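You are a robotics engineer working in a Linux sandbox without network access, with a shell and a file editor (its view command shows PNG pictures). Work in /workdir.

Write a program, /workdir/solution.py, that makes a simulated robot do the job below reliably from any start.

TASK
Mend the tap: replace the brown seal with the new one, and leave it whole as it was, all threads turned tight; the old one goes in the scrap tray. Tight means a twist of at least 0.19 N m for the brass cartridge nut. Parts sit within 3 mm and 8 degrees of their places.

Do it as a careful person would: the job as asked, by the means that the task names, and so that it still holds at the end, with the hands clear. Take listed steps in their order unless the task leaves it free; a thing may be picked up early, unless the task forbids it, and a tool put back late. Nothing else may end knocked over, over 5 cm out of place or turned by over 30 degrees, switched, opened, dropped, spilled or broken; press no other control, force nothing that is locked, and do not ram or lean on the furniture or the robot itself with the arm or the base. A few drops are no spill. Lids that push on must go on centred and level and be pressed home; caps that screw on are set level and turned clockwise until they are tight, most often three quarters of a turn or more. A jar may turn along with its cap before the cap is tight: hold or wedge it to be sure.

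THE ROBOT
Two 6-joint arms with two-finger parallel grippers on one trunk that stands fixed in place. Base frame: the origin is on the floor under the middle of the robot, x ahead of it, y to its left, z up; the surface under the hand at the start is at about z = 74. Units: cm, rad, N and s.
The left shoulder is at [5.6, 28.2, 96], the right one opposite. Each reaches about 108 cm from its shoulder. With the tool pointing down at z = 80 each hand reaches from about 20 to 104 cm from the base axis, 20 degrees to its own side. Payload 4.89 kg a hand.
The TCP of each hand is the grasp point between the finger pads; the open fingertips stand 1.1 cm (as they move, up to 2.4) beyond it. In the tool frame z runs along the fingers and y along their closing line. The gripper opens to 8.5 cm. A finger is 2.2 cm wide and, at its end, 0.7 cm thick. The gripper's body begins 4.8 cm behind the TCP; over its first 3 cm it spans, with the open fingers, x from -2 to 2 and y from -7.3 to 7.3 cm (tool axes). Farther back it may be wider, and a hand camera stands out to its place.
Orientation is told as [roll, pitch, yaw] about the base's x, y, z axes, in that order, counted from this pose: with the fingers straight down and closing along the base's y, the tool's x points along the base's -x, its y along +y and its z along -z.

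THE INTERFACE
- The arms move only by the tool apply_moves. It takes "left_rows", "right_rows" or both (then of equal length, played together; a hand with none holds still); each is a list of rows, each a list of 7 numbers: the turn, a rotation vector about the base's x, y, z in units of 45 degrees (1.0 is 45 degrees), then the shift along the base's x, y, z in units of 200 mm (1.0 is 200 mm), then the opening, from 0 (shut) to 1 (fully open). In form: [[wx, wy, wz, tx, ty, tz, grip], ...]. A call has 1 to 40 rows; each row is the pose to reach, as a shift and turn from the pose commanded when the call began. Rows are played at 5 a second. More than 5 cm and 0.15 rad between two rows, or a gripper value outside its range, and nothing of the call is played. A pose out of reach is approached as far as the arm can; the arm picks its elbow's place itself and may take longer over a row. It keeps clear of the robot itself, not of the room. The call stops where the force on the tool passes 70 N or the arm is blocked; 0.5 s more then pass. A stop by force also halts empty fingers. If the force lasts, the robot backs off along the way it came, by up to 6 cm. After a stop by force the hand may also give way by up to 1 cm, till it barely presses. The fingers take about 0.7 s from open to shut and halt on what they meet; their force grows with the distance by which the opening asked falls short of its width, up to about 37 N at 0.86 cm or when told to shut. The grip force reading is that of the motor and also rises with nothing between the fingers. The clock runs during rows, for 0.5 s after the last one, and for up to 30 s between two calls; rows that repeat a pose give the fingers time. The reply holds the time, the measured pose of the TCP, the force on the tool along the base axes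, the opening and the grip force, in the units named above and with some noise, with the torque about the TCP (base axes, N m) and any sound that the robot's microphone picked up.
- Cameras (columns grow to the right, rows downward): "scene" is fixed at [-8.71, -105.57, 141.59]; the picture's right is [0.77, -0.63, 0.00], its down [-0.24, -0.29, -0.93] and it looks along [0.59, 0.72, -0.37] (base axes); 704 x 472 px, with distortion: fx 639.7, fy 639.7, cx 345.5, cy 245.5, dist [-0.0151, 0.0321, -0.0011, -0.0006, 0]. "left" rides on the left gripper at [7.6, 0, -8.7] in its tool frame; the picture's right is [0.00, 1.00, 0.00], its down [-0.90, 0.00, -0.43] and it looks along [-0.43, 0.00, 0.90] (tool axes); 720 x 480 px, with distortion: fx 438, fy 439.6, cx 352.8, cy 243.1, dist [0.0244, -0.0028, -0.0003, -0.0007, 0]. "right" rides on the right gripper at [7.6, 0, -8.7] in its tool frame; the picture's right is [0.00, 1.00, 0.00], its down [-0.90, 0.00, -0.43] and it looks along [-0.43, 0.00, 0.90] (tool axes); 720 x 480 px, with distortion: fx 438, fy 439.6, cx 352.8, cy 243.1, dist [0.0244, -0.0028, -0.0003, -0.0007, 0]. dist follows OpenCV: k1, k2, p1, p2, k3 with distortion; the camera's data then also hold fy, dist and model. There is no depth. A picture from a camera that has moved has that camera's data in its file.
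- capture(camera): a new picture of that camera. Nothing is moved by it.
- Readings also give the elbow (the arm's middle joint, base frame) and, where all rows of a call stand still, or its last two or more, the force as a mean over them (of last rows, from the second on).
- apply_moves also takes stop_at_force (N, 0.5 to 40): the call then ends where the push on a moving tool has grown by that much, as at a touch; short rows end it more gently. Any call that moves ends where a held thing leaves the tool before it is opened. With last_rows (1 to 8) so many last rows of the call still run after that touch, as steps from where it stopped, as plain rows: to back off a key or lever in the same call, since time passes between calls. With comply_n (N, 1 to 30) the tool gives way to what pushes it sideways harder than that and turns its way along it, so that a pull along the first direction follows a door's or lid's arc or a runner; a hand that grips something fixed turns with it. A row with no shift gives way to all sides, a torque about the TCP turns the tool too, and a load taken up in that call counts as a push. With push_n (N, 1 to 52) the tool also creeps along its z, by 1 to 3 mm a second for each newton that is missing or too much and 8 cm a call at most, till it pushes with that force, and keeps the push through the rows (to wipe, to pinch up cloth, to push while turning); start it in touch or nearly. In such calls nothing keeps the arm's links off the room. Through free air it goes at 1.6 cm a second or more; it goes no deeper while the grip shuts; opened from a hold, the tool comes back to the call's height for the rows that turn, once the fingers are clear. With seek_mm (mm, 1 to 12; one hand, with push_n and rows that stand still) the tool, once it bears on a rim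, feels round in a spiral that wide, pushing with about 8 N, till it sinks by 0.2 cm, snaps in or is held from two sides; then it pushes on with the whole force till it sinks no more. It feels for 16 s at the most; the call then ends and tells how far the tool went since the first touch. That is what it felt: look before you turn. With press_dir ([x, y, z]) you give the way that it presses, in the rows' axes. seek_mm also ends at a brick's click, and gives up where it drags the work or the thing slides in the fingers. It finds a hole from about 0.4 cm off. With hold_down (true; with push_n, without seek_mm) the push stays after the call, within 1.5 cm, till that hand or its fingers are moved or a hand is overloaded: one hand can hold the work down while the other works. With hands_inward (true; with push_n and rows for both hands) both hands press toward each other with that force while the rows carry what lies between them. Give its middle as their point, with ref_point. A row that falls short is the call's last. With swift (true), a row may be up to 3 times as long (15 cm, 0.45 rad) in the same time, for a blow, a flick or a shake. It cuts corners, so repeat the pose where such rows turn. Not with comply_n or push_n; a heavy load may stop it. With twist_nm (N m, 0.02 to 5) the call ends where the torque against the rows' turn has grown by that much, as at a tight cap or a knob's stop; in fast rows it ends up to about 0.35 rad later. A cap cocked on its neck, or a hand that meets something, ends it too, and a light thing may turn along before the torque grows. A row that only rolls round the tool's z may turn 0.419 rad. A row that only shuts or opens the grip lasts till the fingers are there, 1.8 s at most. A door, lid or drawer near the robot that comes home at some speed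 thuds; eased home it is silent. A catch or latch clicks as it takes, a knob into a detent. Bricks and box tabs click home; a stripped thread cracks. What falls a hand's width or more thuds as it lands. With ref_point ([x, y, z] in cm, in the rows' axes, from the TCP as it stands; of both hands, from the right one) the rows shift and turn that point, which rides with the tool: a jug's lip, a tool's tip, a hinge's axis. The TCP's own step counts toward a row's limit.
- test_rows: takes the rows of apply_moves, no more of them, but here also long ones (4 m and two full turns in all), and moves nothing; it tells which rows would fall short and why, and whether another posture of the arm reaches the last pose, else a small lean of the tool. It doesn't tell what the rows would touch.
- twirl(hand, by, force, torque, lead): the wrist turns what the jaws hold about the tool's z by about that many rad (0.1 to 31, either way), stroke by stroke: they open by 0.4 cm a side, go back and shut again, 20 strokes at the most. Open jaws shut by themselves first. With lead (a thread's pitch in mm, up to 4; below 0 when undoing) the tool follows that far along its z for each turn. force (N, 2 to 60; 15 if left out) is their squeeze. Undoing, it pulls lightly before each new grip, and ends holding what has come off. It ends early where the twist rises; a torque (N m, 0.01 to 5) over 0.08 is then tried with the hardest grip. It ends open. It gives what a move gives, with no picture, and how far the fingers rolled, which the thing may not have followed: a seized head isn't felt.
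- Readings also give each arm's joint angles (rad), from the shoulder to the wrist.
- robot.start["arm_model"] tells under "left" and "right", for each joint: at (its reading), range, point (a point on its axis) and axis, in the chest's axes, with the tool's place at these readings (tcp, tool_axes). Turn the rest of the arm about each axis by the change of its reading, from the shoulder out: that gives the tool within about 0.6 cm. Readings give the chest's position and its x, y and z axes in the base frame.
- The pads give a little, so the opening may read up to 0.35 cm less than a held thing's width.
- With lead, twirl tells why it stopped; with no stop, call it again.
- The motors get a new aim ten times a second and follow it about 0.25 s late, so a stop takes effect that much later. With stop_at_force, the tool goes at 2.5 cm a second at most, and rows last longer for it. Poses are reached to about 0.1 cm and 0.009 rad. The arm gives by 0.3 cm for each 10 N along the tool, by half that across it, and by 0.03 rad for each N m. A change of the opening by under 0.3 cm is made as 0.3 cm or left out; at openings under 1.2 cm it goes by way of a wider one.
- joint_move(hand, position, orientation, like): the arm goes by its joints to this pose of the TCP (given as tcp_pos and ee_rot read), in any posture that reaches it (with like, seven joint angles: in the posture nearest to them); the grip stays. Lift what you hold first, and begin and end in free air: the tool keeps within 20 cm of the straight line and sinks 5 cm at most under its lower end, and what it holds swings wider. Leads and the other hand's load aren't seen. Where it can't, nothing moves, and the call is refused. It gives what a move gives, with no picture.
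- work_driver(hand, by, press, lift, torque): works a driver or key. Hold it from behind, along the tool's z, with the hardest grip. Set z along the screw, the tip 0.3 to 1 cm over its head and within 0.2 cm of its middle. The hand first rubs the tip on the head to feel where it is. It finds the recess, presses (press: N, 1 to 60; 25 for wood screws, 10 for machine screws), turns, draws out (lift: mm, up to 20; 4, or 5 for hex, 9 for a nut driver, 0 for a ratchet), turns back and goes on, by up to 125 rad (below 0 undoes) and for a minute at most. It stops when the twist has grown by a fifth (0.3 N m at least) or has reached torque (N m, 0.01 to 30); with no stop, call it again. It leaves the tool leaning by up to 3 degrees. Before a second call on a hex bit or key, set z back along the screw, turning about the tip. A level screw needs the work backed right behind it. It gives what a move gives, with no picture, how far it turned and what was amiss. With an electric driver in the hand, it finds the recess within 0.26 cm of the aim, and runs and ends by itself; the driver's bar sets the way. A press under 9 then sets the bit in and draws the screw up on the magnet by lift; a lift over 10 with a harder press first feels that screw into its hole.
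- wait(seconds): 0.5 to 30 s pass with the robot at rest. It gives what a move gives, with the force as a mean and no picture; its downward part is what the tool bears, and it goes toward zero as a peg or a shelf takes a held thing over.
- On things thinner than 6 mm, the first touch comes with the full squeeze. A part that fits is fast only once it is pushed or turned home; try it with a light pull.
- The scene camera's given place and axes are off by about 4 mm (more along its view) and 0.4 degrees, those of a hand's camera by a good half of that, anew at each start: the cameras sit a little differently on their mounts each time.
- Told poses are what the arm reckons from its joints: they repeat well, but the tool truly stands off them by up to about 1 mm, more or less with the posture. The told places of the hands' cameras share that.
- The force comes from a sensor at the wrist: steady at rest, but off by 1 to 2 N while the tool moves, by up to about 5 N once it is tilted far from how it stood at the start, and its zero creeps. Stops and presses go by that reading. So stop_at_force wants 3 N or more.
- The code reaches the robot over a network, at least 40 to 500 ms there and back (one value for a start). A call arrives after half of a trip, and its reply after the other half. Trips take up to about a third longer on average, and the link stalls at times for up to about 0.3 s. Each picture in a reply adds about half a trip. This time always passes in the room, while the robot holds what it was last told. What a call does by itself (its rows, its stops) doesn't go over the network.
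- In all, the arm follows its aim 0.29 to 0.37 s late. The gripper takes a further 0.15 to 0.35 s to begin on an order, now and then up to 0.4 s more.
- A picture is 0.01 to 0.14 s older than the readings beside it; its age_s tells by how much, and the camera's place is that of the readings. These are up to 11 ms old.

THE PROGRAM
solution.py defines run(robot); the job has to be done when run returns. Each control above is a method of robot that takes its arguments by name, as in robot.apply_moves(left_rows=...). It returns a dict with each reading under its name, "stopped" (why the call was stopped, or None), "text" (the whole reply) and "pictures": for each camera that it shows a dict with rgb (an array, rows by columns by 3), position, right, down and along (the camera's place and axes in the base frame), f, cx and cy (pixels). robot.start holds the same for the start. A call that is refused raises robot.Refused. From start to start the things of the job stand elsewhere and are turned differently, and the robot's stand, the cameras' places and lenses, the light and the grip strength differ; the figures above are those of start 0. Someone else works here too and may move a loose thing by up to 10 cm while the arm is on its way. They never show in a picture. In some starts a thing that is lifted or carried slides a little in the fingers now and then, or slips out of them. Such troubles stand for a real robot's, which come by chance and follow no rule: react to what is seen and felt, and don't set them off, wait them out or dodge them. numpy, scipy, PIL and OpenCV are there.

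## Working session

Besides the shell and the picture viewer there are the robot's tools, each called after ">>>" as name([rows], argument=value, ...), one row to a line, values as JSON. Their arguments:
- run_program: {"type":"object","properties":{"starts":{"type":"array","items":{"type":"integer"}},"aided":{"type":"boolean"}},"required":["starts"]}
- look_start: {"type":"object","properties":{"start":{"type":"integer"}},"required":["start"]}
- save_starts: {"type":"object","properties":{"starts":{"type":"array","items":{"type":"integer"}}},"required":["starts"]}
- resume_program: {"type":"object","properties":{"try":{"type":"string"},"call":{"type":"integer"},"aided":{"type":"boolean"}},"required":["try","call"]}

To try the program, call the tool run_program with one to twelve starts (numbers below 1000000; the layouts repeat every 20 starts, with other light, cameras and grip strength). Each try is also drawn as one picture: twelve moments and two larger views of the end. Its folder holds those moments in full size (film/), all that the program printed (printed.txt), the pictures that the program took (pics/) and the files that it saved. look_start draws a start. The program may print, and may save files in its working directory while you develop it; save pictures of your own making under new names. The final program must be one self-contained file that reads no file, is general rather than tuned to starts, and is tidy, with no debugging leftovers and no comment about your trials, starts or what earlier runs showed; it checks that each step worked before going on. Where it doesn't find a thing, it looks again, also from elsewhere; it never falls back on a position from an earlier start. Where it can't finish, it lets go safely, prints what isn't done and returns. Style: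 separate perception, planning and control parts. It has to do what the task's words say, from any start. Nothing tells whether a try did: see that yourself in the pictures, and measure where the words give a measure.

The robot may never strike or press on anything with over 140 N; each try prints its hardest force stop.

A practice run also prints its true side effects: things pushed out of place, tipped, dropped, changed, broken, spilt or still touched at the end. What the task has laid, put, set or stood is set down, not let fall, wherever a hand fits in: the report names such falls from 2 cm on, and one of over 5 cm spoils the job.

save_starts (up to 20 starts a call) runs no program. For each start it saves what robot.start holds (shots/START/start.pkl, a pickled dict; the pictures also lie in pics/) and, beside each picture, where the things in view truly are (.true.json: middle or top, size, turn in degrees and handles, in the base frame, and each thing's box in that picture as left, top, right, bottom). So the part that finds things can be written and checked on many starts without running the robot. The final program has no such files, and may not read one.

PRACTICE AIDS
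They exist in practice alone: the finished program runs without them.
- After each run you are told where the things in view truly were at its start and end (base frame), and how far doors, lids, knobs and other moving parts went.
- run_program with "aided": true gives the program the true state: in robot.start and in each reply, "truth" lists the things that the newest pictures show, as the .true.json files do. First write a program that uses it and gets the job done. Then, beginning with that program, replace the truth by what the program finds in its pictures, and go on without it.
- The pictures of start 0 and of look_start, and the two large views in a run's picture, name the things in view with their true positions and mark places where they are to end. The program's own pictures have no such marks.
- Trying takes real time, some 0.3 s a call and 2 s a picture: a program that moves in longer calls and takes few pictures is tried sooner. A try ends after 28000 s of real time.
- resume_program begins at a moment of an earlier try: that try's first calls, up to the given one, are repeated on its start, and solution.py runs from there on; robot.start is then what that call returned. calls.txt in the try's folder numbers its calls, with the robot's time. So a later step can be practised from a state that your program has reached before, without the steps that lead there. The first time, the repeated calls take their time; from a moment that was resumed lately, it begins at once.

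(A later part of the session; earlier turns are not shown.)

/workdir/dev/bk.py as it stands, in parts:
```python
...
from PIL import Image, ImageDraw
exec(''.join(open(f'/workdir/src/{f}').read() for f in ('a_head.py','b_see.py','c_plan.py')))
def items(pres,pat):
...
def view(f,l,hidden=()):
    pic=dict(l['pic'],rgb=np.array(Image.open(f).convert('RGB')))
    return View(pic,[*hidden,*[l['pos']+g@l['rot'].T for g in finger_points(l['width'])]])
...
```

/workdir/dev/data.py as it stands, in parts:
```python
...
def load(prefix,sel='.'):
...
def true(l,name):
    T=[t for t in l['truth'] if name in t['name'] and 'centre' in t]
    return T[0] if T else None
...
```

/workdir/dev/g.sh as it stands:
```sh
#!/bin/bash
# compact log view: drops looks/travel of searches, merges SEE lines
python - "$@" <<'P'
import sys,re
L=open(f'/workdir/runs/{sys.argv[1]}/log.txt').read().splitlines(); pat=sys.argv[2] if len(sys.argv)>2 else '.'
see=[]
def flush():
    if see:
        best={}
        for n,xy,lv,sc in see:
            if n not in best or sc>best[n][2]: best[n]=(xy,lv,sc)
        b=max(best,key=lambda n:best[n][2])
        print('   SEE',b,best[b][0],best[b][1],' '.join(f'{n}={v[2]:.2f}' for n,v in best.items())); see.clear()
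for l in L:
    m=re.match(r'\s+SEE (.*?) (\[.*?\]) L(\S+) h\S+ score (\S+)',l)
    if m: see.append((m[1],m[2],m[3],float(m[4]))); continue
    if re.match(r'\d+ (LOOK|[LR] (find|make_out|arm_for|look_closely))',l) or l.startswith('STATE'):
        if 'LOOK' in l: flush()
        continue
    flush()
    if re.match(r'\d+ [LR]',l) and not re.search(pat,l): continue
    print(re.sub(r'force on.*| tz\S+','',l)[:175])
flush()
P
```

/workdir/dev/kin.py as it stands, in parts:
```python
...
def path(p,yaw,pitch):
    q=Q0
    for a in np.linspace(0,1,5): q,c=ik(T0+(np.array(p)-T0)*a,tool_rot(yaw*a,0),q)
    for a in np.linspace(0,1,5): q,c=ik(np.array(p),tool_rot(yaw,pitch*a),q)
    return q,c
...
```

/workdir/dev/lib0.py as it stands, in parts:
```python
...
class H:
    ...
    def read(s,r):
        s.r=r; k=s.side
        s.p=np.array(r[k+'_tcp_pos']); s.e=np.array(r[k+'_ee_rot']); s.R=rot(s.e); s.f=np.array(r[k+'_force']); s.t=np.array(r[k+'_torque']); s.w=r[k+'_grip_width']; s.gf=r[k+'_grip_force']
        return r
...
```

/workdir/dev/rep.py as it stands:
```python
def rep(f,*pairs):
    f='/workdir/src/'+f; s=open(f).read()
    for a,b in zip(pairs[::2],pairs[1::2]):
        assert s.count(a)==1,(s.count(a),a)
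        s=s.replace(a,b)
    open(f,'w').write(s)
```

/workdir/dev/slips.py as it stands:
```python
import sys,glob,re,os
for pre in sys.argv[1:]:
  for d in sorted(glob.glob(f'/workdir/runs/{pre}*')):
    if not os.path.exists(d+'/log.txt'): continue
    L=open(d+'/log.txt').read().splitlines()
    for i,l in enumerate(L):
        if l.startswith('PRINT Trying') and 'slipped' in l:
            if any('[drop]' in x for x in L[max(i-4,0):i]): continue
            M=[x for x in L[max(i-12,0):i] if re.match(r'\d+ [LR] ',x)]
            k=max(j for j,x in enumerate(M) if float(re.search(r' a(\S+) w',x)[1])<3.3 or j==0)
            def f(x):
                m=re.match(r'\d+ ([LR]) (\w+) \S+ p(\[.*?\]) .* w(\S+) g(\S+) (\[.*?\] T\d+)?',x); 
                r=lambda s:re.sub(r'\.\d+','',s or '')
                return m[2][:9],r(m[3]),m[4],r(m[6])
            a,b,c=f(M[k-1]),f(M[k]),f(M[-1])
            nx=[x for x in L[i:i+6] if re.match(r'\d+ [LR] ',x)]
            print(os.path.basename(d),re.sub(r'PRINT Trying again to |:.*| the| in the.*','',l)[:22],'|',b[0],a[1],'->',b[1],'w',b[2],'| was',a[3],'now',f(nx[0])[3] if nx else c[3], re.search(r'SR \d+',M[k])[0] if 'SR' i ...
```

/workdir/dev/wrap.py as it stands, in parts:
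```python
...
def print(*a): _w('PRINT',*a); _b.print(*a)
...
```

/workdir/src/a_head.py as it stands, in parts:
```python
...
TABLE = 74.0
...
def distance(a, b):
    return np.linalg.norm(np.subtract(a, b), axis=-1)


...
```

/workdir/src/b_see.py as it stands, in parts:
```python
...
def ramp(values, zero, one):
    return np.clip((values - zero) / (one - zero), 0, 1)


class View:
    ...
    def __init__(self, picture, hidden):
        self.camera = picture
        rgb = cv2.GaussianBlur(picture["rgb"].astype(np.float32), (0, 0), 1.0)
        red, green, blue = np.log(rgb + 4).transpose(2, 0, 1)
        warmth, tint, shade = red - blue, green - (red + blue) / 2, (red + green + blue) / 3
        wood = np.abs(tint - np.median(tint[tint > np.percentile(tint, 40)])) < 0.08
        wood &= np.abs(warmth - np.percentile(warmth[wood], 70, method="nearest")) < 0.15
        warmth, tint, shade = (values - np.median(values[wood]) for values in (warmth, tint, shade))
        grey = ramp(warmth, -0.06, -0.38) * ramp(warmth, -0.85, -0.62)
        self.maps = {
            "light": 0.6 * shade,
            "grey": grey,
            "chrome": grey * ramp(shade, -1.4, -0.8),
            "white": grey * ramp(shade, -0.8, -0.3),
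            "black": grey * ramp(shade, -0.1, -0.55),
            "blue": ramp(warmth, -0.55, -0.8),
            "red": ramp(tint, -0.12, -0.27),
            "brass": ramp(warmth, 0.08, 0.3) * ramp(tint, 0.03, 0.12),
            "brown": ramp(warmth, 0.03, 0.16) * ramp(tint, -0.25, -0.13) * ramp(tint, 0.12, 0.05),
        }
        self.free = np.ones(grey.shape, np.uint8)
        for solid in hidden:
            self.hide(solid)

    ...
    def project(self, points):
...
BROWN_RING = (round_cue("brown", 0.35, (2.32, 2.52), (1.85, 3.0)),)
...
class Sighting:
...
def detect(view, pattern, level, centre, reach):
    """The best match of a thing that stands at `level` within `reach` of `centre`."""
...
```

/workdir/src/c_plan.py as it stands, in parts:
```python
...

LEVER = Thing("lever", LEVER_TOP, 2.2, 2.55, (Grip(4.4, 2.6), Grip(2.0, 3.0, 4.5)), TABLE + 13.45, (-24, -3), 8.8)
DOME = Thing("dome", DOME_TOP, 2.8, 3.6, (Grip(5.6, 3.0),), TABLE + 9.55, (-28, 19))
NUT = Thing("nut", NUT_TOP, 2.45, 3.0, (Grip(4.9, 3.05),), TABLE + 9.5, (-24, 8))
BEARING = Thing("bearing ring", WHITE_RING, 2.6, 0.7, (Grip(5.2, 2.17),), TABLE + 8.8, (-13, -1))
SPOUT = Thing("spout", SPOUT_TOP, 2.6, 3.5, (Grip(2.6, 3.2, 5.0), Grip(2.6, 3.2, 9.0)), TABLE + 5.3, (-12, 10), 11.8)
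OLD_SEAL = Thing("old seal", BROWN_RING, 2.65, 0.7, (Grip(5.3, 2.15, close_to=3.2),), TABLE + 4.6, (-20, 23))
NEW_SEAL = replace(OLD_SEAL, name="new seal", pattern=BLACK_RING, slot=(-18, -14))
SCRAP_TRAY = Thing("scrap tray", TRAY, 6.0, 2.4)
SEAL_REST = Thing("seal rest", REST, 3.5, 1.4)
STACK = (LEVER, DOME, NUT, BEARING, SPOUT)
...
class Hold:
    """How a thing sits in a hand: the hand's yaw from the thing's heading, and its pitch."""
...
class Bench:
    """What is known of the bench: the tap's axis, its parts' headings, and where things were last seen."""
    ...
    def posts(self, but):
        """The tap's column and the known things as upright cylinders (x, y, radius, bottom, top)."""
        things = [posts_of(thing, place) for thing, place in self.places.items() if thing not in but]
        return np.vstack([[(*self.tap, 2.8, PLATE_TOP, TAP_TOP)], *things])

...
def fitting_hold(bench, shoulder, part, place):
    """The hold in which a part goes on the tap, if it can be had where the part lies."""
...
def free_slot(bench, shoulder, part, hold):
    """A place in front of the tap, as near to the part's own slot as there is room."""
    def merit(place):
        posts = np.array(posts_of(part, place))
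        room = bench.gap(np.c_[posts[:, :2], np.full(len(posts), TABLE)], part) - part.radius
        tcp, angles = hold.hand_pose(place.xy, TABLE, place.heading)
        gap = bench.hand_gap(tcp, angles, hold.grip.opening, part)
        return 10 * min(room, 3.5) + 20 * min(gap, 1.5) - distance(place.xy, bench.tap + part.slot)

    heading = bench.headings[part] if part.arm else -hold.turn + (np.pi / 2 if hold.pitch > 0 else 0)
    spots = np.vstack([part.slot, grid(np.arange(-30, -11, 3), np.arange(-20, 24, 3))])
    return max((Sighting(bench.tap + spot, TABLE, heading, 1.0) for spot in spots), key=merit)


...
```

```bash
cd /workdir; dev/g.sh 063_start157 'pick_any|reach_for|take|tidy|lay_down' | sed -n '194,300p' | grep -v "dome=0.[012]" | cut -c1-200 | head -60; python dev/slips.py 041 058 059 060 063 2>&1 | tail -50
```

```text
   SEE dome@90 [74.92, -14.97] 74.5 dome=0.31 dome@180=0.11 dome@90=0.52
569 R reach_for 1373.8 p[77.89, -14.78, 95.01] e[0.0, 0.0, 0.08] f[0.7, 0.2, 0.6] a7.6 w7.6 g0.0 [28.0, 17.9, 75.8] T0 Y174 in[46.94, 36.8, 19.21]  
570 R reach_for 1376.3 p[77.87, -14.77, 82.89] e[0.0, 0.0, 0.08] f[0.5, 0.7, 0.7] a7.6 w7.6 g0.1 [28.0, 17.9, 75.8] T0 Y174 in[46.92, 36.79, 7.09]  
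571 R reach_for 1378.2 p[77.83, -14.79, 81.38] e[-0.0, 0.0, 0.08] f[-0.2, 0.4, -0.3] a7.6 w7.6 g0.0 [28.0, 17.9, 75.8] T0 Y174 in[46.87, 36.81, 5.51] SR 6  
572 R pick_anyhow 1380.6 p[77.8, -14.79, 81.39] e[0.0, -0.0, 0.08] f[0.7, 0.2, 0.6] a0.0 w0.0 g30.9 [28.0, 17.9, 75.8] T0 Y174 in[46.86, 36.79, 5.57]  
573 R pick_anyhow 1382.9 p[77.8, -14.79, 81.4] e[0.0, -0.0, 0.08] f[0.9, 0.2, 0.8] a7.6 w7.64 g0.1 [28.0, 17.9, 75.8] T0 Y174 in[46.86, 36.79, 5.58]  
PRINT Trying again to put back the dome: the fingers did not find it.
574 R reach_for 1385.0 p[77.9, -14.76, 95.06] e[0.0, -0.0, 0.08] f[0.6, 0.5, 0.4] a7.6 w7.64 g0.1 [28.0, 17.9, 75.8] T0 Y174 in[46.99, 36.74, 19.24]  
575 R reach_for 1387.3 p[68.07, -0.97, 95.04] e[0.0, 0.0, 0.0] f[0.7, 0.3, 0.2] a7.6 w7.64 g0.0 [28.0, 17.9, 75.8] T0 Y174 in[39.99, 18.91, 19.36]  
576 R reach_for 1388.7 p[68.09, -1.0, 94.04] e[0.0, 0.0, 0.0] f[0.7, 0.5, 0.7] a7.6 w7.64 g0.0 [28.0, 17.9, 75.8] T0 Y174 in[40.02, 18.94, 18.36]  
577 R reach_for 1391.8 p[68.08, -1.0, 89.49] e[0.0, 0.0, 0.0] f[0.4, 0.3, 0.6] a7.6 w7.64 g0.1 [28.0, 17.9, 75.8] T0 Y174 in[40.01, 18.95, 13.81]  
580 R reach_for 1398.2 p[68.12, -1.0, 91.07] e[0.0, 0.0, -0.0] f[0.8, 0.6, 0.0] a7.6 w7.68 g0.0 [28.0, 17.9, 75.8] T0 Y174 in[40.15, 18.75, 15.39]  
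581 R reach_for 1401.3 p[68.09, -1.01, 86.54] e[0.0, 0.0, -0.0] f[0.6, 0.1, 0.7] a7.6 w7.68 g0.2 [28.0, 17.9, 75.8] T0 Y174 in[40.12, 18.77, 10.86]  
   SEE dome [28.13, 17.1] 74.5 dome=0.71 dome@180=0.55 dome@90=0.54
   TEXT ['right hand out of reach, approached as far as the arm can: row 19 (row 19: the arm would meet the other arm; short by 1.8 cm and 0.14 rad)'] [1.047, 0.386, 0.0, 1.59
   TEXT ['right hand out of reach, approached as far as the arm can: row 1 (row 1: the arm would meet the other arm; short by 0.9 cm and 0.07 rad)'] [1.047, 0.386, 0.0, 1.595,
   TEXT ['right hand out of reach, approached as far as the arm can: row 1 (row 1: the arm would meet the other arm; short by 0.9 cm and 0.07 rad)'] [1.047, 0.386, 0.0, 1.595,
   SEE dome@90 [80.7, -28.1] 74.5 dome=0.31 dome@180=0.32 dome@90=0.58
652 L reach_for 1591.7 p[88.93, 37.27, 94.99] e[0.04, 0.01, 1.47] f[0.7, 0.1, 0.9] a7.6 w7.64 g0.0 [28.0, 17.9, 75.8] T0 Y174 in[24.96, 57.85, 22.05]  
653 L reach_for 1594.2 p[88.9, 37.28, 82.42] e[0.04, 0.01, 1.48] f[-1.5, -0.2, 4.4] a7.6 w7.64 g0.0 [28.0, 17.9, 75.8] T0 Y174 in[25.02, 58.44, 9.32]  
654 L reach_for 1595.6 p[88.9, 37.26, 81.78] e[0.04, 0.01, 1.48] f[0.4, 0.4, 0.6] a7.6 w7.64 g0.1 [28.0, 17.9, 75.8] T0 Y174 in[25.01, 58.45, 8.79] SR 4  
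655 L pick_anyhow 1598.2 p[88.89, 37.26, 81.81] e[0.04, 0.01, 1.48] f[0.1, 0.4, 0.7] a0.0 w0.0 g31.4 [28.0, 17.9, 75.8] T0 Y174 in[25.01, 58.42, 8.94]  
656 L pick_anyhow 1600.7 p[88.89, 37.26, 81.81] e[0.04, 0.01, 1.48] f[0.3, 0.2, 0.7] a7.6 w7.64 g0.0 [28.0, 17.9, 75.8] T0 Y174 in[25.01, 58.42, 8.94]  
PRINT Trying again to put back the dome: the fingers did not find it.
659 R reach_for 1613.7 p[68.05, -0.95, 95.04] e[-0.01, 0.0, 0.0] f[0.2, 0.5, 0.1] a7.6 w7.6 g0.0 [28.0, 17.9, 75.8] T0 Y174 in[39.94, 19.14, 19.19]  
660 R reach_for 1615.0 p[68.05, -1.0, 94.0] e[-0.01, 0.0, 0.0] f[0.6, 0.1, 0.0] a7.6 w7.6 g0.1 [28.0, 17.9, 75.8] T0 Y174 in[39.98, 19.11, 18.15]  
661 R reach_for 1617.9 p[68.06, -0.96, 89.5] e[-0.01, 0.0, 0.0] f[0.6, 0.5, 0.4] a7.6 w7.6 g0.1 [28.0, 17.9, 75.8] T0 Y174 in[39.99, 19.04, 13.65]  
664 R reach_for 1624.1 p[68.06, -0.99, 91.04] e[-0.01, 0.0, 0.0] f[0.1, 0.8, -0.9] a7.6 w7.6 g0.1 [28.0, 17.9, 75.8] T0 Y174 in[39.99, 19.08, 15.19]  
665 R reach_for 1627.1 p[68.06, -1.0, 86.58] e[-0.01, 0.0, 0.0] f[0.4, 0.5, 0.3] a7.6 w7.6 g0.0 [28.0, 17.9, 75.8] T0 Y174 in[40.0, 19.06, 10.73]  
   SEE dome [28.12, 17.08] 74.5 dome=0.68 dome@180=0.55 dome@90=0.54
   TEXT ['right hand out of reach, approached as far as the arm can: row 18 (row 18: the arm would meet the other arm; short by 0.4 cm and 0.035 rad)'] [1.045, 0.391, 0.0, 1.5
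   TEXT ['right hand out of reach, approached as far as the arm can: row 1 (row 1: the arm would meet the other arm; short by 0.9 cm and 0.07 rad)'] [1.047, 0.394, 0.0, 1.578,
   TEXT ['right hand out of reach, approached as far as the arm can: row 1 (row 1: the arm would meet the other arm; short by 0.9 cm and 0.07 rad)'] [1.047, 0.394, 0.0, 1.578,
718 R reach_for 1768.4 p[83.38, -13.69, 95.0] e[0.0, 0.0, -0.12] f[-0.2, 0.5, -0.2] a7.6 w7.6 g0.1 [28.0, 17.9, 75.8] T0 Y174 in[58.7, 24.71, 19.42]  
719 R reach_for 1770.9 p[83.62, -13.07, 94.94] e[0.0, 0.0, -0.96] f[-0.3, 0.0, 0.1] a7.6 w7.6 g0.1 [28.0, 17.9, 75.8] T0 Y174 in[57.14, -27.95, 19.31]  
720 R reach_for 1773.4 p[83.52, -13.05, 82.39] e[0.0, 0.0, -0.96] f[-1.2, 0.3, 2.4] a7.6 w7.64 g0.2 [28.0, 17.9, 75.8] T0 Y174 in[57.13, -27.88, 6.51]  
721 R reach_for 1775.4 p[83.54, -13.07, 80.65] e[0.01, 0.0, -0.96] f[-1.0, 0.0, 0.1] a7.6 w7.64 g0.0 [28.0, 17.9, 75.8] T0 Y174 in[57.2, -27.77, 4.88] SR 6  
722 R pick_anyhow 1777.7 p[83.54, -13.07, 80.67] e[0.01, 0.0, -0.96] f[-0.4, 0.5, -0.1] a0.0 w0.0 g29.6 [28.0, 17.9, 75.8] T0 Y174 in[57.21, -27.77, 4.79]  
723 R pick_anyhow 1780.1 p[83.54, -13.07, 80.68] e[0.01, 0.0, -0.96] f[-0.5, 0.2, 0.0] a7.6 w7.64 g0.1 [28.0, 17.9, 75.8] T0 Y174 in[57.21, -27.77, 4.8]  
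PRINT Trying again to put back the dome: the fingers did not find it.
PRINT Could not put back the dome: too many setbacks.
PRINT Not done: put back the dome; put back the lever.
041_start11 put back spout | put_on [47, 13, 77] -> [47, 13, 88] w 0.0 | was [50, 9, 75] T1 now [50, 9, 75] T1 SR 4
041_start9 take off nut | lift_off [63, -0, 88] -> [62, -0, 94] w 3.81 | was [63, -1, 86] T1 now [63, -0, 86] T7 SR 6
058_start14 put back nut | lay_down [39, 54, 111] -> [44, 1, 95] w 1.76 | was [50, 0, 111] T55 now [54, 7, 75] T0 SR 13
058_start14 put back nut | lay_down [54, 7, 77] -> [54, 7, 94] w 3.85 | was [54, 7, 75] T0 now [53, 6, 75] T180 SR 7
058_start14 put back nut | hand_over [44, 1, 94] -> [49, -0, 112] w 3.85 | was [44, 1, 92] T0 now [44, 20, 75] T180 SR 8
058_start15 put back spout | put_on [57, 7, 77] -> [57, 7, 89] w 0.0 | was [61, 4, 75] T1 now [60, 5, 75] T1 SR 5
059_start0 put back lever | hand_over [51, -1, 76] -> [51, -1, 86] w 0.0 | was [53, 0, 75] T180 now [54, 0, 75] T180 SR 4
059_start0 put back lever | put_on [44, 0, 95] -> [61, 3, 95] w 0.0 | was [44, 0, 93] T2 now [61, 23, 75] T180 SR 6
059_start0 put back lever | lay_down [43, 0, 94] -> [44, 0, 87] w 0.81 | was [43, 0, 93] T0 now [40, 0, 75] T0 SR 5
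059_start1 put old seal | lay_down [68, 4, 76] -> [68, 4, 82] w 3.15 | was [68, 4, 74] T0 now [68, 4, 74] T0 SR 3
059_start1 put old seal | lay_down [68, 4, 76] -> [68, 4, 95] w 3.15 | was [68, 4, 74] T0 now [68, 4, 74] T0 
059_start1 put old seal | lay_down [68, 4, 76] -> [68, 4, 94] w 3.25 | was [68, 4, 74] T0 now [68, 4, 74] T0 
059_start10 take off lever | lay_down [62, 4, 94] -> [45, 1, 95] w 0.0 | was [63, 4, 93] T0 now [56, 3, 75] T17 SR 7
059_start10 put back nut | put_on [39, 12, 77] -> [39, 12, 90] w 2.2 | was [39, 12, 75] T0 now [38, 15, 75] T0 SR 5
059_start14 take off dome | lift_off [68, -5, 89] -> [68, -6, 92] w 1.51 | was [66, -5, 87] T36 now [65, -6, 87] T50 
059_start14 take off nut | lay_down [67, -6, 94] -> [62, -4, 95] w 0.43 | was [68, -6, 93] T0 now [38, 10, 76] T90 SR 6
059_start2 take off nut | lay_down [67, -0, 94] -> [45, 6, 94] w 0.0 | was [67, -1, 93] T0 now [51, -2, 75] T180 SR 21
059_start2 take off nut | hand_over [51, -2, 77] -> [51, -2, 91] w 1.16 | was [51, -2, 75] T180 now [51, -2, 75] T180 SR 5
059_start4 take off bearing ring | lay_down [54, -6, 95] -> [54, -6, 81] w 4.08 | was [54, -6, 93] T0 now [56, -9, 74] T0 SR 8
059_start8 put old seal | lay_down [77, 26, 77] -> [77, 26, 95] w 3.16 | was [77, 26, 74] T0 now [77, 26, 74] T0 
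059_start8 put old seal | lay_down [77, 26, 76] -> [77, 26, 95] w 3.16 | was [78, 27, 74] T0 now [78, 27, 74] T0 
059_start9 take off lever | lay_down [62, -1, 94] -> [38, -4, 94] w 3.28 | was [63, -1, 93] T0 now [26, -30, 75] T0 SR 10
060_start142 fit new seal | fit_new_s [59, -19, 95] -> [63, -10, 95] w 3.18 | was [59, -18, 93] T0 now [63, -20, 74] T170 SR 4
060_start142 fit new seal | lay_down [63, -20, 76] -> [63, -19, 92] w 3.15 | was [63, -20, 74] T169 now [61, -19, 75] T160 SR 7
060_start145 fit new seal | lay_down [58, -21, 77] -> [58, -21, 82] w 3.2 | was [58, -22, 75] T13 now [58, -22, 75] T13 SR 3
060_start147 take off dome | lay_down [40, 27, 81] -> [40, 28, 79] w 3.59 | was [40, 28, 80] T1 now [40, 27, 75] T0 SR 10
060_start147 fit new seal | carry_sea [68, 8, 87] -> [67, 8, 94] w 3.18 | was [68, 9, 86] T11 now [67, 9, 84] T16 SR 4
060_start149 put back lever | put_on [38, -3, 76] -> [38, -3, 87] w 3.32 | was [38, -3, 75] T0 now [40, -5, 75] T0 SR 5
060_start151 take off spout | lift_off [59, 2, 82] -> [59, 2, 84] w 0.0 | was [62, -1, 81] T1 now [63, -1, 81] T2 SR 8
063_start140 take off bearing ring | lay_down [55, 2, 94] -> [55, 2, 88] w 1.27 | was [54, 3, 92] T0 now [40, -21, 74] T0 SR 4
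063_start148 take off spout | lift_off [64, 12, 84] -> [64, 12, 94] w 0.0 | was [68, 8, 83] T1 now [67, 9, 84] T30 SR 8
063_start148 fit new seal | fit_new_s [55, -21, 78] -> [55, -21, 92] w 3.12 | was [55, -20, 77] T0 now [55, -20, 75] T0 SR 6
063_start148 put back nut | put_on [44, 16, 77] -> [44, 16, 95] w 3.78 | was [44, 17, 75] T0 now [44, 17, 75] T0 SR 7
063_start148 put back lever | put_on [44, 6, 95] -> [57, 7, 95] w 0.0 | was [44, 6, 93] T0 now [57, 2, 75] T0 SR 5
063_start149 fit new seal | lay_down [29, -24, 94] -> [48, -27, 94] w 3.21 | was [29, -24, 93] T0 now [42, -26, 74] T0 SR 7
063_start153 put back spout | put_on [52, 12, 77] -> [52, 12, 95] w 0.0 | was [56, 8, 75] T1 now [52, 11, 75] T1 SR 7
063_start157 put back dome | put_on [39, 17, 95] -> [54, 8, 95] w 0.0 | was [39, 17, 93] T0 now [28, 17, 75] T0 SR 7
063_start159 take off lever | lay_down [48, 1, 95] -> [49, 1, 81] w 3.28 | was [49, 1, 93] T0 now [35, -12, 75] T90 SR 8
063_start159 take off dome | lay_down [44, 23, 94] -> [45, 23, 86] w 0.45 | was [45, 23, 93] T2 now [49, 22, 75] T0 SR 5
063_start159 take off nut | lay_down [72, 4, 95] -> [51, 11, 95] w 1.15 | was  now  SR 20
```

```bash
cd /workdir; sed -i "s/^V=.*/V={'A':lambda w,t,s: ramp(w,0.03,0.16),'G':lambda w,t,s: ramp(w,0.03,0.16)*ramp(w-0.3*s,0.1,0.3),'H':lambda w,t,s: ramp(w,0.03,0.16)*ramp(w-0.3*s,0.08,0.22)}/" /tmp/r.py; python /tmp/r.py; python - <<'E'
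import pickle
R=pickle.load(open('/tmp/R.pkl','rb'))
for r in sorted(R,key=lambda r:r[3]['G'][0])[:10]: print(r[0],r[1],round(r[2]),*[[round(float(x),2) for x in r[3][k]] for k in 'AGH'])
E
```

```text
close 119
A true [0.28 0.49 0.68 0.76] err [0.21 0.43 3.37] false [0.07 0.13 0.22]
G true [0.2  0.69 0.75 0.8 ] err [0.21 0.46 2.27] false [0.01 0.03 0.06]
H true [0.2  0.67 0.73 0.79] err [0.23 0.45 2.27] false [0.02 0.04 0.1 ]
high 120
A true [0.37 0.4  0.52 0.74] err [0.31 0.69 1.51] false [0.08 0.15 0.34]
G true [0.38 0.51 0.6  0.8 ] err [0.29 0.57 1.51] false [0.02 0.06 0.11]
H true [0.   0.43 0.57 0.77] err [0.29 0.63 1.52] false [0.03 0.08 0.19]
060_start146 lever look_closely 84 [0.28, 3.37, 0.06] [0.2, 2.27, 0.0] [0.2, 2.27, 0.01]
060_start147 lever find_tap 97 [0.38, 1.1, 0.05] [0.38, 0.86, 0.0] [0.39, 0.84, 0.01]
063_start155 lever find_tap 97 [0.4, 0.28, 0.13] [0.4, 0.28, 0.02] [0.4, 0.28, 0.03]
063_start159 new seal look_closely 82 [0.34, 0.88, 0.1] [0.42, 0.91, 0.01] [0.42, 0.91, 0.03]
059_start5 lever find_tap 97 [0.52, 0.05, 0.05] [0.5, 0.06, 0.01] [0.51, 0.07, 0.02]
040_start5 lever find_tap 97 [0.52, 0.14, 0.04] [0.52, 0.14, 0.01] [0.52, 0.15, 0.02]
040_start0 lever find_tap 109 [0.48, 0.9, 0.14] [0.53, 0.83, 0.01] [0.59, 0.25, 0.07]
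059_start0 lever find_tap 109 [0.47, 0.9, 0.14] [0.54, 0.82, 0.01] [0.5, 0.75, 0.07]
040_start4 lever find_tap 97 [0.45, 0.06, 0.15] [0.57, 0.03, 0.11] [0.48, 0.06, 0.14]
060_start142 lever find_tap 97 [0.58, 0.67, 0.11] [0.59, 0.67, 0.01] [0.59, 0.67, 0.02]
```

```bash
cd /workdir; cat > /tmp/s.py <<'E'
import sys; sys.path.insert(0,'dev'); sys.argv=['x']
exec(open('dev/bk.py').read().split("if __name__")[0])
import json
slots={LEVER:(-16,-10),DOME:(-13,0),NUT:(-13,10),BEARING:(-16,19),SPOUT:(-24,5)}
W=Image.new('RGB',(1400,1120),'white'); D=ImageDraw.Draw(W)
for s in range(20):
    T={}
    for f in glob.glob(f'shots/{s}/pics/*.true.json'):
        j=json.load(open(f)); j=j if isinstance(j,list) else j.get('things',j)
        for t in j: T[t['name']]=t
    g=lambda n:[t for k,t in T.items() if n in k][0]
    def c(t): return np.array(t.get('centre',t.get('middle')))[:2]
    lv=g('tap lever'); tap=c(lv)+(3.3,0)
    b=Bench(tap); b.headings={LEVER:np.pi,SPOUT:np.radians(130)}
    for box,n in((SCRAP_TRAY,'scrap tray'),(SEAL_REST,'seal rest')):
        t=g(n); b.places[box]=Sighting(c(t),TABLE,np.radians(t['yaw']),1)
    sh=np.array([5.6,-28.2])
    for p in STACK:
        object.__setattr__(p,'slot',slots[p]); b.places[p]=free_slot(b,sh,p,Hold(p.grips[0]))
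    ok=[]
    out=[(p.name[:3],*(b.places[p].xy-tap).round().astype(int).tolist()) for p in STACK]
    ox,oy=s%5*280+160,s//5*280+50
    P=lambda x,y:(ox-(y-tap[1])*3.4,oy-(x-tap[0])*3.4)
    for x,y,r,*_ in b.posts([]):
        u,v=P(x,y); D.ellipse([u-r*3.4,v-r*3.4,u+r*3.4,v+r*3.4],outline='black')
    D.line([ox-130,oy+42*3.4,ox+110,oy+42*3.4],fill='red'); D.text((ox-130,oy+150),str(s),fill='blue')
    for p in STACK[::-1]:
        ok.append(fitting_hold(b,sh,p,b.places[p]) is not None); b.places.pop(p)
    print(s,out,all(ok))
W.save('pics/a.png')
E
python /tmp/s.py
```

```text
0 [('lev', -16, -10), ('dom', -13, 0), ('nut', -13, 10), ('bea', -18, 19), ('spo', -24, 5)] TrueTraceback (most recent call last):
  File "/tmp/s.py", line 16, in <module>
    t=g(n); b.places[box]=Sighting(c(t),TABLE,np.radians(t['yaw']),1)
                                   ~^^^
  File "/tmp/s.py", line 12, in c
    def c(t): return np.array(t.get('centre',t.get('middle')))[:2]
                     ~~~~~~~~~~~~~~~~~~~~~~~~~~~~~~~~~~~~~~~~~^^^^
IndexError: too many indices for array: array is 0-dimensional, but 1 were indexed
```

View /workdir/pics/a.png

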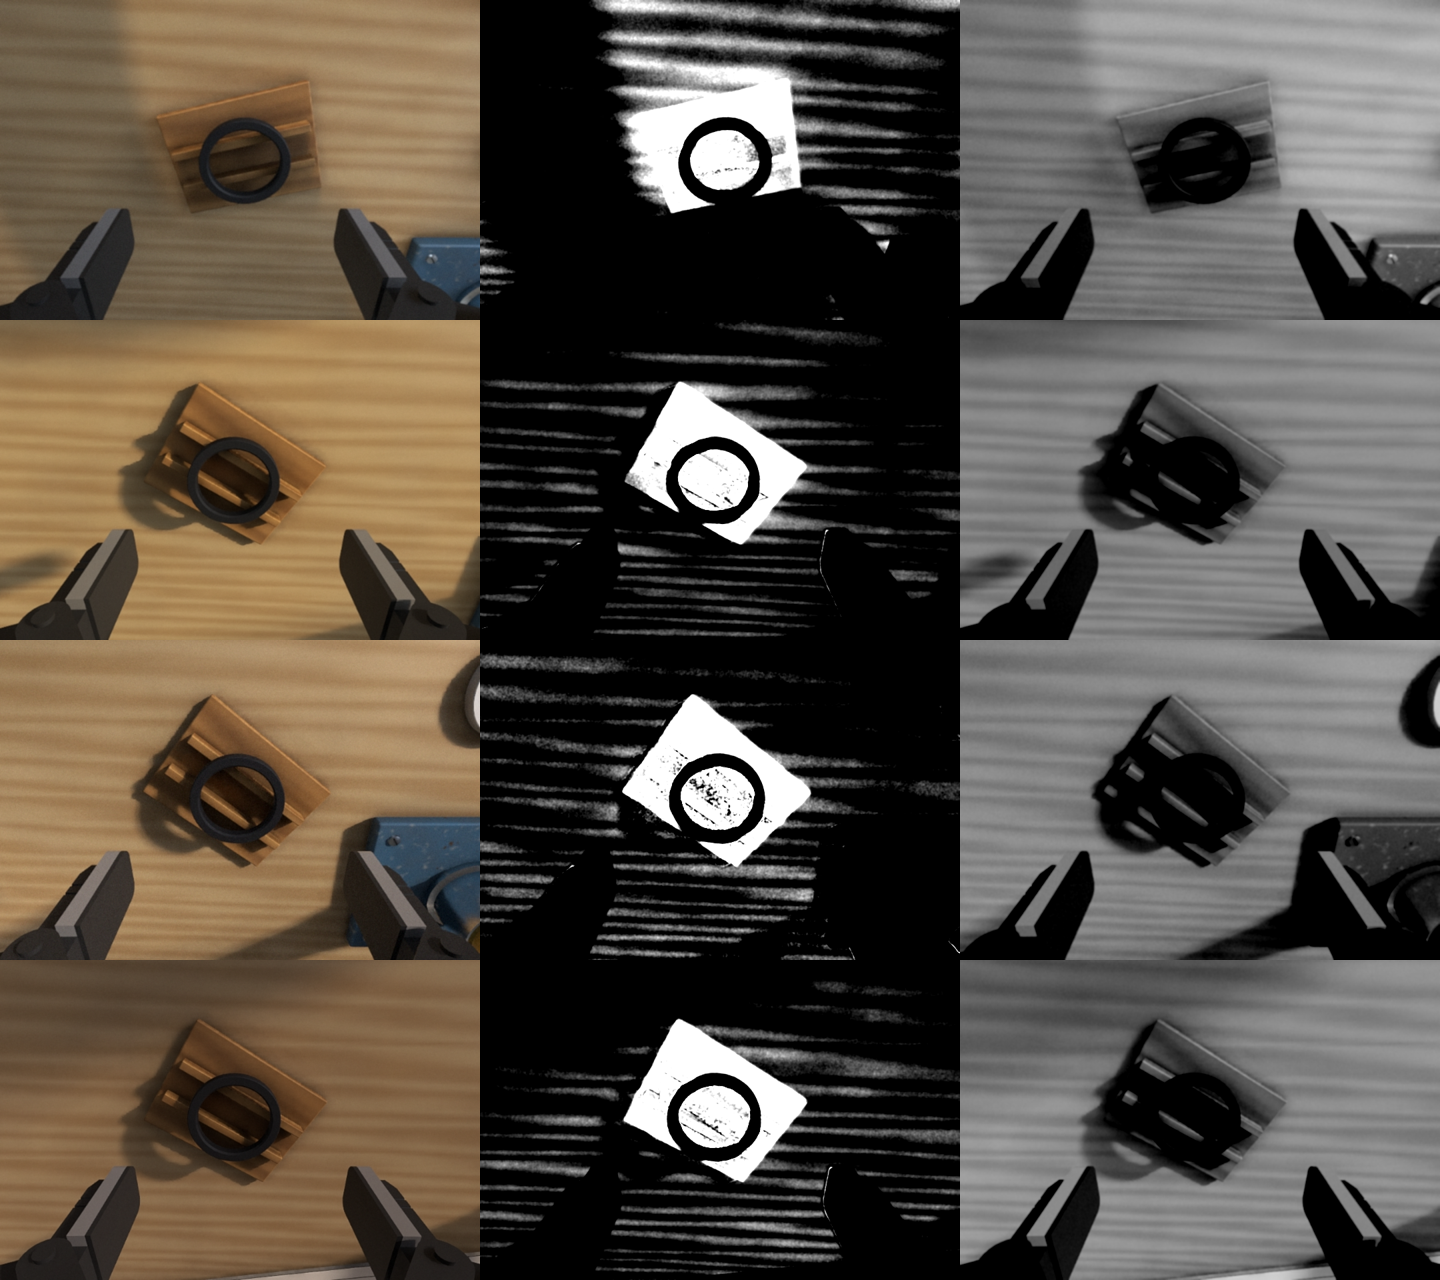

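```bash
cd /workdir; sed -i "s/for t in j: T\[t\['name'\]\]=t/for t in j:\n            if 'centre' in t: T[t['name']]=t/" /tmp/s.py; python /tmp/s.py
```

```text
0 [('lev', -16, -10), ('dom', -13, 0), ('nut', -13, 10), ('bea', -18, 19), ('spo', -24, 5)] TrueTraceback (most recent call last):
  File "/tmp/s.py", line 17, in <module>
    t=g(n); b.places[box]=Sighting(c(t),TABLE,np.radians(t['yaw']),1)
  File "/tmp/s.py", line 12, in <lambda>
    g=lambda n:[t for k,t in T.items() if n in k][0]
               ~~~~~~~~~~~~~~~~~~~~~~~~~~~~~~~~~~^^^
IndexError: list index out of range
```

```bash
cd /workdir; ls shots/1/pics; python -c "
import json,glob
for f in glob.glob('shots/1/pics/*.true.json'):
    j=json.load(open(f)); j=j if isinstance(j,list) else j.get('things',j)
    print(f,[(t['name'],[k for k in t if k!='name']) for t in j if 'tray' in t['name'] or 'rest' in t['name']])"
```

```text
000_left.json
000_left.png
000_left.true.json
000_right.json
000_right.png
000_right.true.json
000_scene.json
000_scene.png
000_scene.true.json
shots/1/pics/000_scene.true.json [('scrap tray', ['top', 'size', 'yaw']), ('seal rest', ['centre', 'size', 'yaw', 'tilt', 'foot_top_z', 'box'])]
shots/1/pics/000_right.true.json [('scrap tray', ['top', 'size', 'yaw']), ('seal rest', ['centre', 'size', 'yaw', 'tilt', 'foot_top_z', 'box'])]
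shots/1/pics/000_left.true.json [('scrap tray', ['top', 'size', 'yaw']), ('seal rest', ['centre', 'size', 'yaw', 'tilt', 'foot_top_z', 'box'])]
```

```bash
cd /workdir; sed -i "s/if 'centre' in t: T/if 'centre' in t or t['name'] not in T: T/; s/t.get('middle')/t.get('top')/" /tmp/s.py; python /tmp/s.py
```

```text
0 [('lev', -16, -10), ('dom', -13, 0), ('nut', -13, 10), ('bea', -18, 19), ('spo', -24, 5)] True
1 [('lev', -16, -10), ('dom', -13, 0), ('nut', -13, 10), ('bea', -18, 19), ('spo', -24, 5)] True
2 [('lev', -15, -8), ('dom', -12, 1), ('nut', -13, 10), ('bea', -18, 19), ('spo', -24, 5)] True
3 [('lev', -16, -10), ('dom', -13, 0), ('nut', -13, 10), ('bea', -18, 19), ('spo', -24, 5)] True
4 [('lev', -16, -10), ('dom', -13, 0), ('nut', -13, 10), ('bea', -18, 19), ('spo', -24, 5)] True
5 [('lev', -15, -8), ('dom', -12, 1), ('nut', -13, 10), ('bea', -18, 19), ('spo', -24, 5)] True
6 [('lev', -21, -5), ('dom', -13, 0), ('nut', -13, 10), ('bea', -18, 19), ('spo', -24, 5)] True
7 [('lev', -16, -10), ('dom', -13, 0), ('nut', -13, 10), ('bea', -18, 19), ('spo', -24, 5)] True
8 [('lev', -16, -10), ('dom', -13, 0), ('nut', -13, 10), ('bea', -18, 19), ('spo', -24, 5)] True
9 [('lev', -16, -10), ('dom', -13, 0), ('nut', -13, 10), ('bea', -18, 19), ('spo', -24, 5)] True
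10 [('lev', -15, -8), ('dom', -12, 1), ('nut', -13, 10), ('bea', -18, 19), ('spo', -24, 5)] True
11 [('lev', -16, -10), ('dom', -13, 0), ('nut', -13, 10), ('bea', -18, 19), ('spo', -24, 5)] TrueTraceback (most recent call last):
  File "/tmp/s.py", line 17, in <module>
    t=g(n); b.places[box]=Sighting(c(t),TABLE,np.radians(t['yaw']),1)
  File "/tmp/s.py", line 12, in <lambda>
    g=lambda n:[t for k,t in T.items() if n in k][0]
               ~~~~~~~~~~~~~~~~~~~~~~~~~~~~~~~~~~^^^
IndexError: list index out of range
```

View /workdir/pics/a.png

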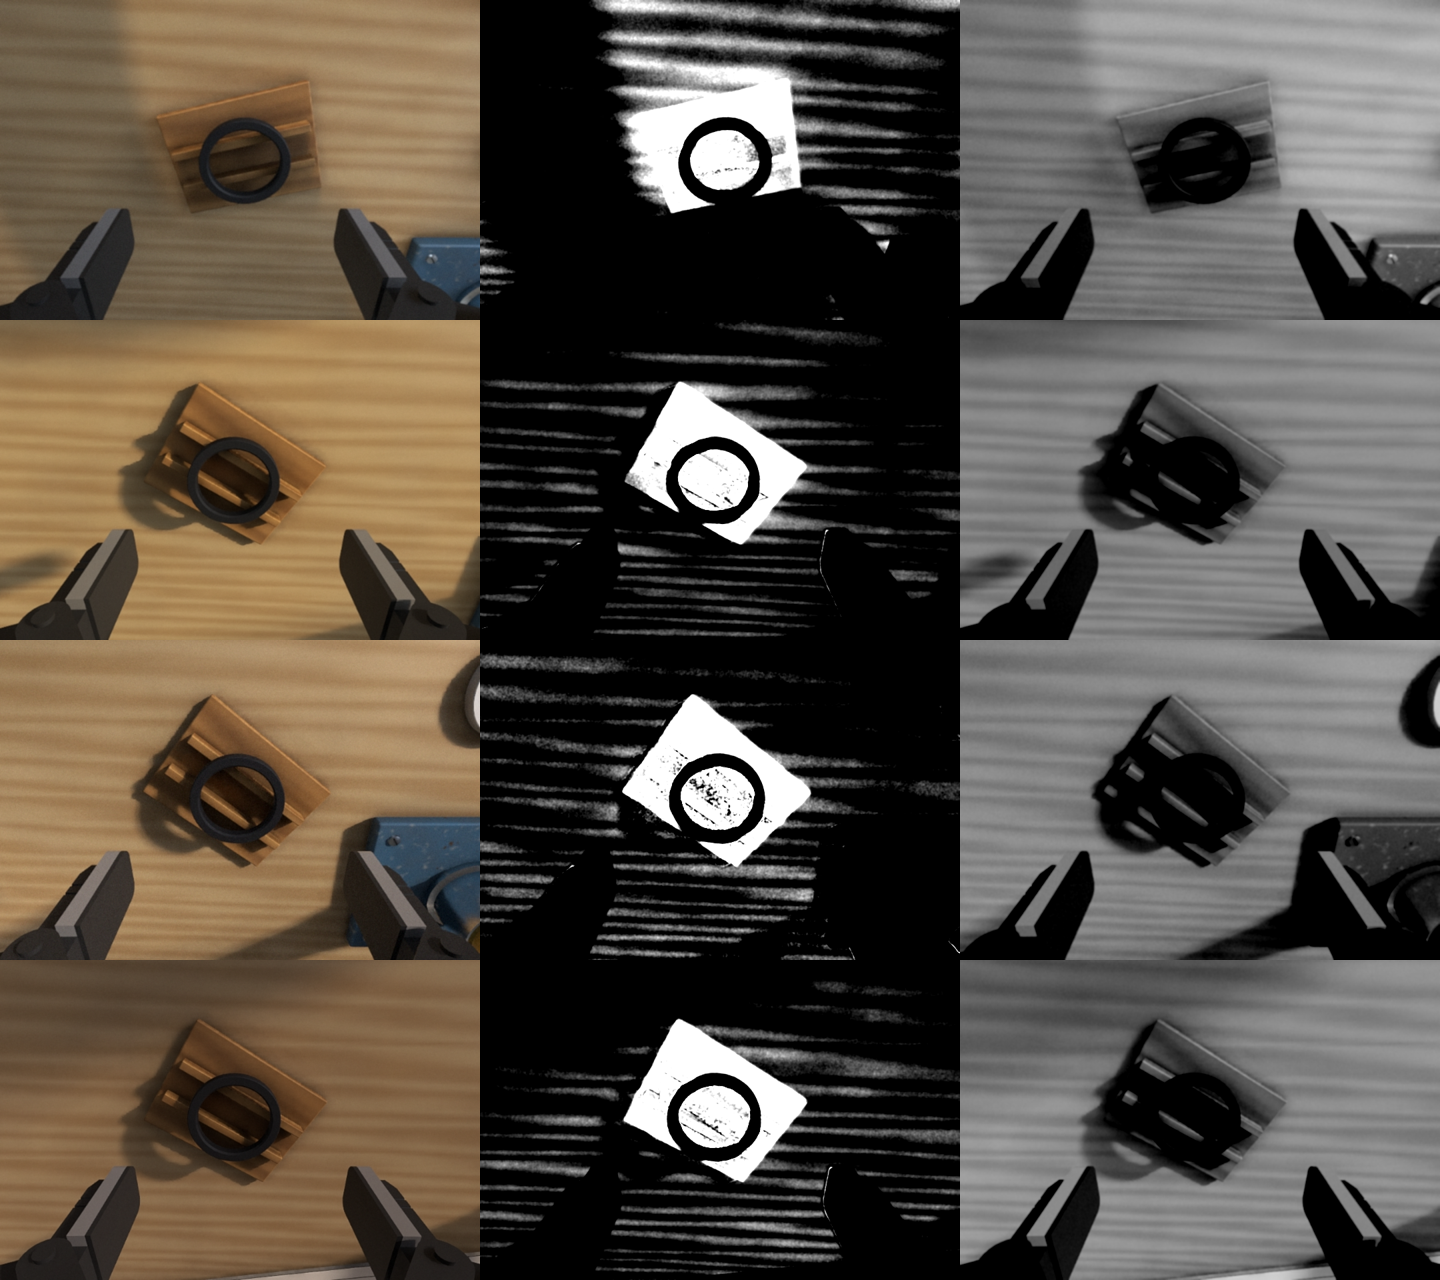

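```bash
cd /workdir; cat > /tmp/e.py <<'E'
import sys; sys.path.insert(0,'dev')
from rep import rep
rep('c_plan.py',"TABLE + 13.45, (-24, -3), 8.8)","TABLE + 13.45, (-17, -10), 8.8)",
"TABLE + 9.55, (-28, 19))","TABLE + 9.55, (-17, 20))",
"TABLE + 9.5, (-24, 8))","TABLE + 9.5, (-23, 10))",
"TABLE + 8.8, (-13, -1))","TABLE + 8.8, (-13, 10))",
"TABLE + 5.3, (-12, 10), 11.8)","TABLE + 5.3, (-13, 0), 11.8)",
"TABLE + 4.6, (-20, 23))","TABLE + 4.6, (-25, 23))",
"slot=(-18, -14))","slot=(-20, -18))",
"heading = bench.headings[part] if part.arm else -hold.turn","heading = np.pi if part.arm else -hold.turn")
rep('b_see.py','''"brown": ramp(warmth, 0.03, 0.16) * ramp(tint, -0.25, -0.13) * ramp(tint, 0.12, 0.05),''',
'''"brown": (ramp(warmth, 0.03, 0.16) * ramp(warmth - 0.3 * shade, 0.1, 0.3)
                      * ramp(tint, -0.25, -0.13) * ramp(tint, 0.12, 0.05)),''')
E
python /tmp/e.py
sed -i 's/^slots=.*/slots={p:p.slot for p in STACK}/; s/^        t=g(n); b.places/        if not any(n in k for k in T): continue\n        t=g(n); b.places/' /tmp/s.py; python /tmp/s.py
cat > /tmp/r2.py <<'E'
import sys; sys.path.insert(0,'dev'); sys.argv=['x']
exec(open('dev/bk.py').read().split("if __name__")[0])
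from multiprocessing import Pool
I=items(['04','05','06'],r'old seal (look_closely|find|make_out)$')
def raw(pic):
    rgb = cv2.GaussianBlur(pic.astype(np.float32), (0, 0), 1.0)
    red, green, blue = np.log(rgb + 4).transpose(2, 0, 1)
    warmth, tint, shade = red - blue, green - (red + blue) / 2, (red + green + blue) / 3
    wood = np.abs(tint - np.median(tint[tint > np.percentile(tint, 40)])) < 0.08
    wood &= np.abs(warmth - np.percentile(warmth[wood], 70, method="nearest")) < 0.15
    return [(values - np.median(values[wood])) for values in (warmth, tint, shade)]
V={'A':lambda w,t,s: ramp(w,0.03,0.16),'G':lambda w,t,s: ramp(w,0.03,0.16)*ramp(w-0.3*s,0.1,0.3),'K':lambda w,t,s: ramp(w,-0.05,0.1)*ramp(w-0.3*s,0.1,0.3)}
def job(it):
    d,f,l=it
    T=[t for t in l['truth'] if 'brown' in t['name'] and 'centre' in t]
    if not T: return None
    t=T[0]; v=view(f,l); c=np.array(t['centre'])
    if c[2]>76 or 20<t['tilt']<160: return None
    px=v.project(c[None])
    if not(110<px[0][0]<610 and 80<px[1][0]<380): return None
    w,ti,s=raw(v.camera['rgb']); out={}
    for k,fn in V.items():
        v.maps['brown']=(fn(w,ti,s)*ramp(ti,-0.25,-0.13)*ramp(ti,0.12,0.05)).astype(np.float32)
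        a=detect(v,BROWN_RING,c[2]-0.35,c[:2],2)
        out[k]=(a.score,distance(a.xy,c[:2]))
    return os.path.basename(d),l['tag'],l['pos'][2],out,c[2]
byrun={}
for i in I: byrun.setdefault((i[0],i[2]['tag']),[]).append(i)
S=[x for v in byrun.values() for x in v[:5]]
with Pool(2) as p: R=[r for r in p.map(job,S) if r]
for name,sel in (('close tray',lambda r:r[2]<90 and r[4]>74.55),('close table',lambda r:r[2]<90 and r[4]<74.55),('high',lambda r:r[2]>=90)):
    Q=[r for r in R if sel(r)]; print(name,len(Q))
    for k in V:
        a=np.array([r[3][k] for r in Q]); print(k,'true',np.percentile(a[:,0],[0,5,10,50]).round(2),'err',np.percentile(a[:,1],[50,90,100]).round(2))
for r in sorted(R,key=lambda r:r[3]['G'][0])[:10]: print(r[0],r[1],round(r[2]),r[4],*[[round(float(x),2) for x in r[3][k]] for k in V])
E
python /tmp/r2.py
```

```text
0 [('lev', -17, -10), ('dom', -17, 20), ('nut', -23, 10), ('bea', -13, 10), ('spo', -13, 0)] True
1 [('lev', -17, -10), ('dom', -17, 20), ('nut', -23, 10), ('bea', -13, 10), ('spo', -13, 0)] True
2 [('lev', -18, -11), ('dom', -17, 20), ('nut', -23, 10), ('bea', -13, 10), ('spo', -13, 0)] True
3 [('lev', -17, -10), ('dom', -17, 20), ('nut', -23, 10), ('bea', -13, 10), ('spo', -13, 0)] True
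4 [('lev', -17, -10), ('dom', -17, 20), ('nut', -23, 10), ('bea', -13, 10), ('spo', -13, 0)] True
5 [('lev', -18, -8), ('dom', -17, 20), ('nut', -23, 10), ('bea', -13, 10), ('spo', -12, 1)] True
6 [('lev', -21, -5), ('dom', -17, 20), ('nut', -23, 10), ('bea', -13, 10), ('spo', -30, 4)] True
7 [('lev', -17, -10), ('dom', -17, 20), ('nut', -23, 10), ('bea', -13, 10), ('spo', -13, 0)] True
8 [('lev', -17, -10), ('dom', -17, 20), ('nut', -23, 10), ('bea', -13, 10), ('spo', -13, 0)] True
9 [('lev', -17, -10), ('dom', -17, 20), ('nut', -23, 10), ('bea', -13, 10), ('spo', -13, 0)] True
10 [('lev', -18, -8), ('dom', -17, 20), ('nut', -23, 10), ('bea', -13, 10), ('spo', -12, 1)] True
11 [('lev', -17, -10), ('dom', -17, 20), ('nut', -23, 10), ('bea', -13, 10), ('spo', -13, 0)] True
12 [('lev', -17, -10), ('dom', -17, 20), ('nut', -23, 10), ('bea', -13, 10), ('spo', -13, 0)] True
13 [('lev', -18, -8), ('dom', -17, 20), ('nut', -23, 10), ('bea', -13, 10), ('spo', -12, 1)] True
14 [('lev', -17, -10), ('dom', -17, 20), ('nut', -23, 10), ('bea', -13, 10), ('spo', -13, 0)] True
15 [('lev', -18, -8), ('dom', -17, 20), ('nut', -23, 10), ('bea', -13, 10), ('spo', -12, 1)] True
16 [('lev', -17, -10), ('dom', -17, 20), ('nut', -23, 10), ('bea', -13, 10), ('spo', -13, 0)] True
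17 [('lev', -17, -10), ('dom', -17, 20), ('nut', -23, 10), ('bea', -13, 10), ('spo', -13, 0)] True
18 [('lev', -17, -10), ('dom', -17, 20), ('nut', -23, 10), ('bea', -13, 10), ('spo', -13, 0)] True
19 [('lev', -17, -10), ('dom', -17, 20), ('nut', -23, 10), ('bea', -13, 10), ('spo', -13, 0)] True
close tray 56
A true [0.64 0.7  0.73 0.83] err [0.25 0.44 0.66]
G true [0.62 0.65 0.68 0.8 ] err [0.22 0.45 0.66]
K true [0.74 0.76 0.78 0.86] err [0.26 0.45 0.67]
close table 4
A true [0.62 0.62 0.62 0.62] err [0.15 0.28 0.29]
G true [0.57 0.57 0.57 0.58] err [0.16 0.3  0.32]
K true [0.58 0.58 0.58 0.59] err [0.26 0.29 0.29]
high 65
A true [0.09 0.54 0.56 0.77] err [0.26 0.51 2.26]
G true [0.08 0.52 0.54 0.72] err [0.26 0.51 2.35]
K true [0.05 0.52 0.54 0.84] err [0.26 0.51 2.23]
060_start140 old seal find 105 74.3 [0.09, 2.26] [0.08, 2.35] [0.05, 2.23]
060_start140 old seal find 105 74.3 [0.44, 0.57] [0.49, 0.58] [0.44, 0.67]
059_start7 old seal look_closely 96 74.7 [0.54, 0.25] [0.51, 0.25] [0.71, 0.21]
041_start7 old seal look_closely 96 74.7 [0.56, 0.23] [0.52, 0.23] [0.69, 0.2]
059_start1 old seal find 105 74.3 [0.53, 0.14] [0.53, 0.19] [0.52, 0.12]
040_start7 old seal look_closely 96 74.7 [0.56, 0.21] [0.53, 0.21] [0.69, 0.2]
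059_start1 old seal find 105 74.3 [0.54, 0.15] [0.53, 0.17] [0.52, 0.1]
059_start5 old seal look_closely 96 74.7 [0.6, 0.31] [0.54, 0.33] [0.71, 0.28]
059_start1 old seal find 105 74.3 [0.55, 0.13] [0.55, 0.17] [0.52, 0.08]
059_start1 old seal find 105 74.3 [0.57, 0.1] [0.56, 0.13] [0.54, 0.06]
```

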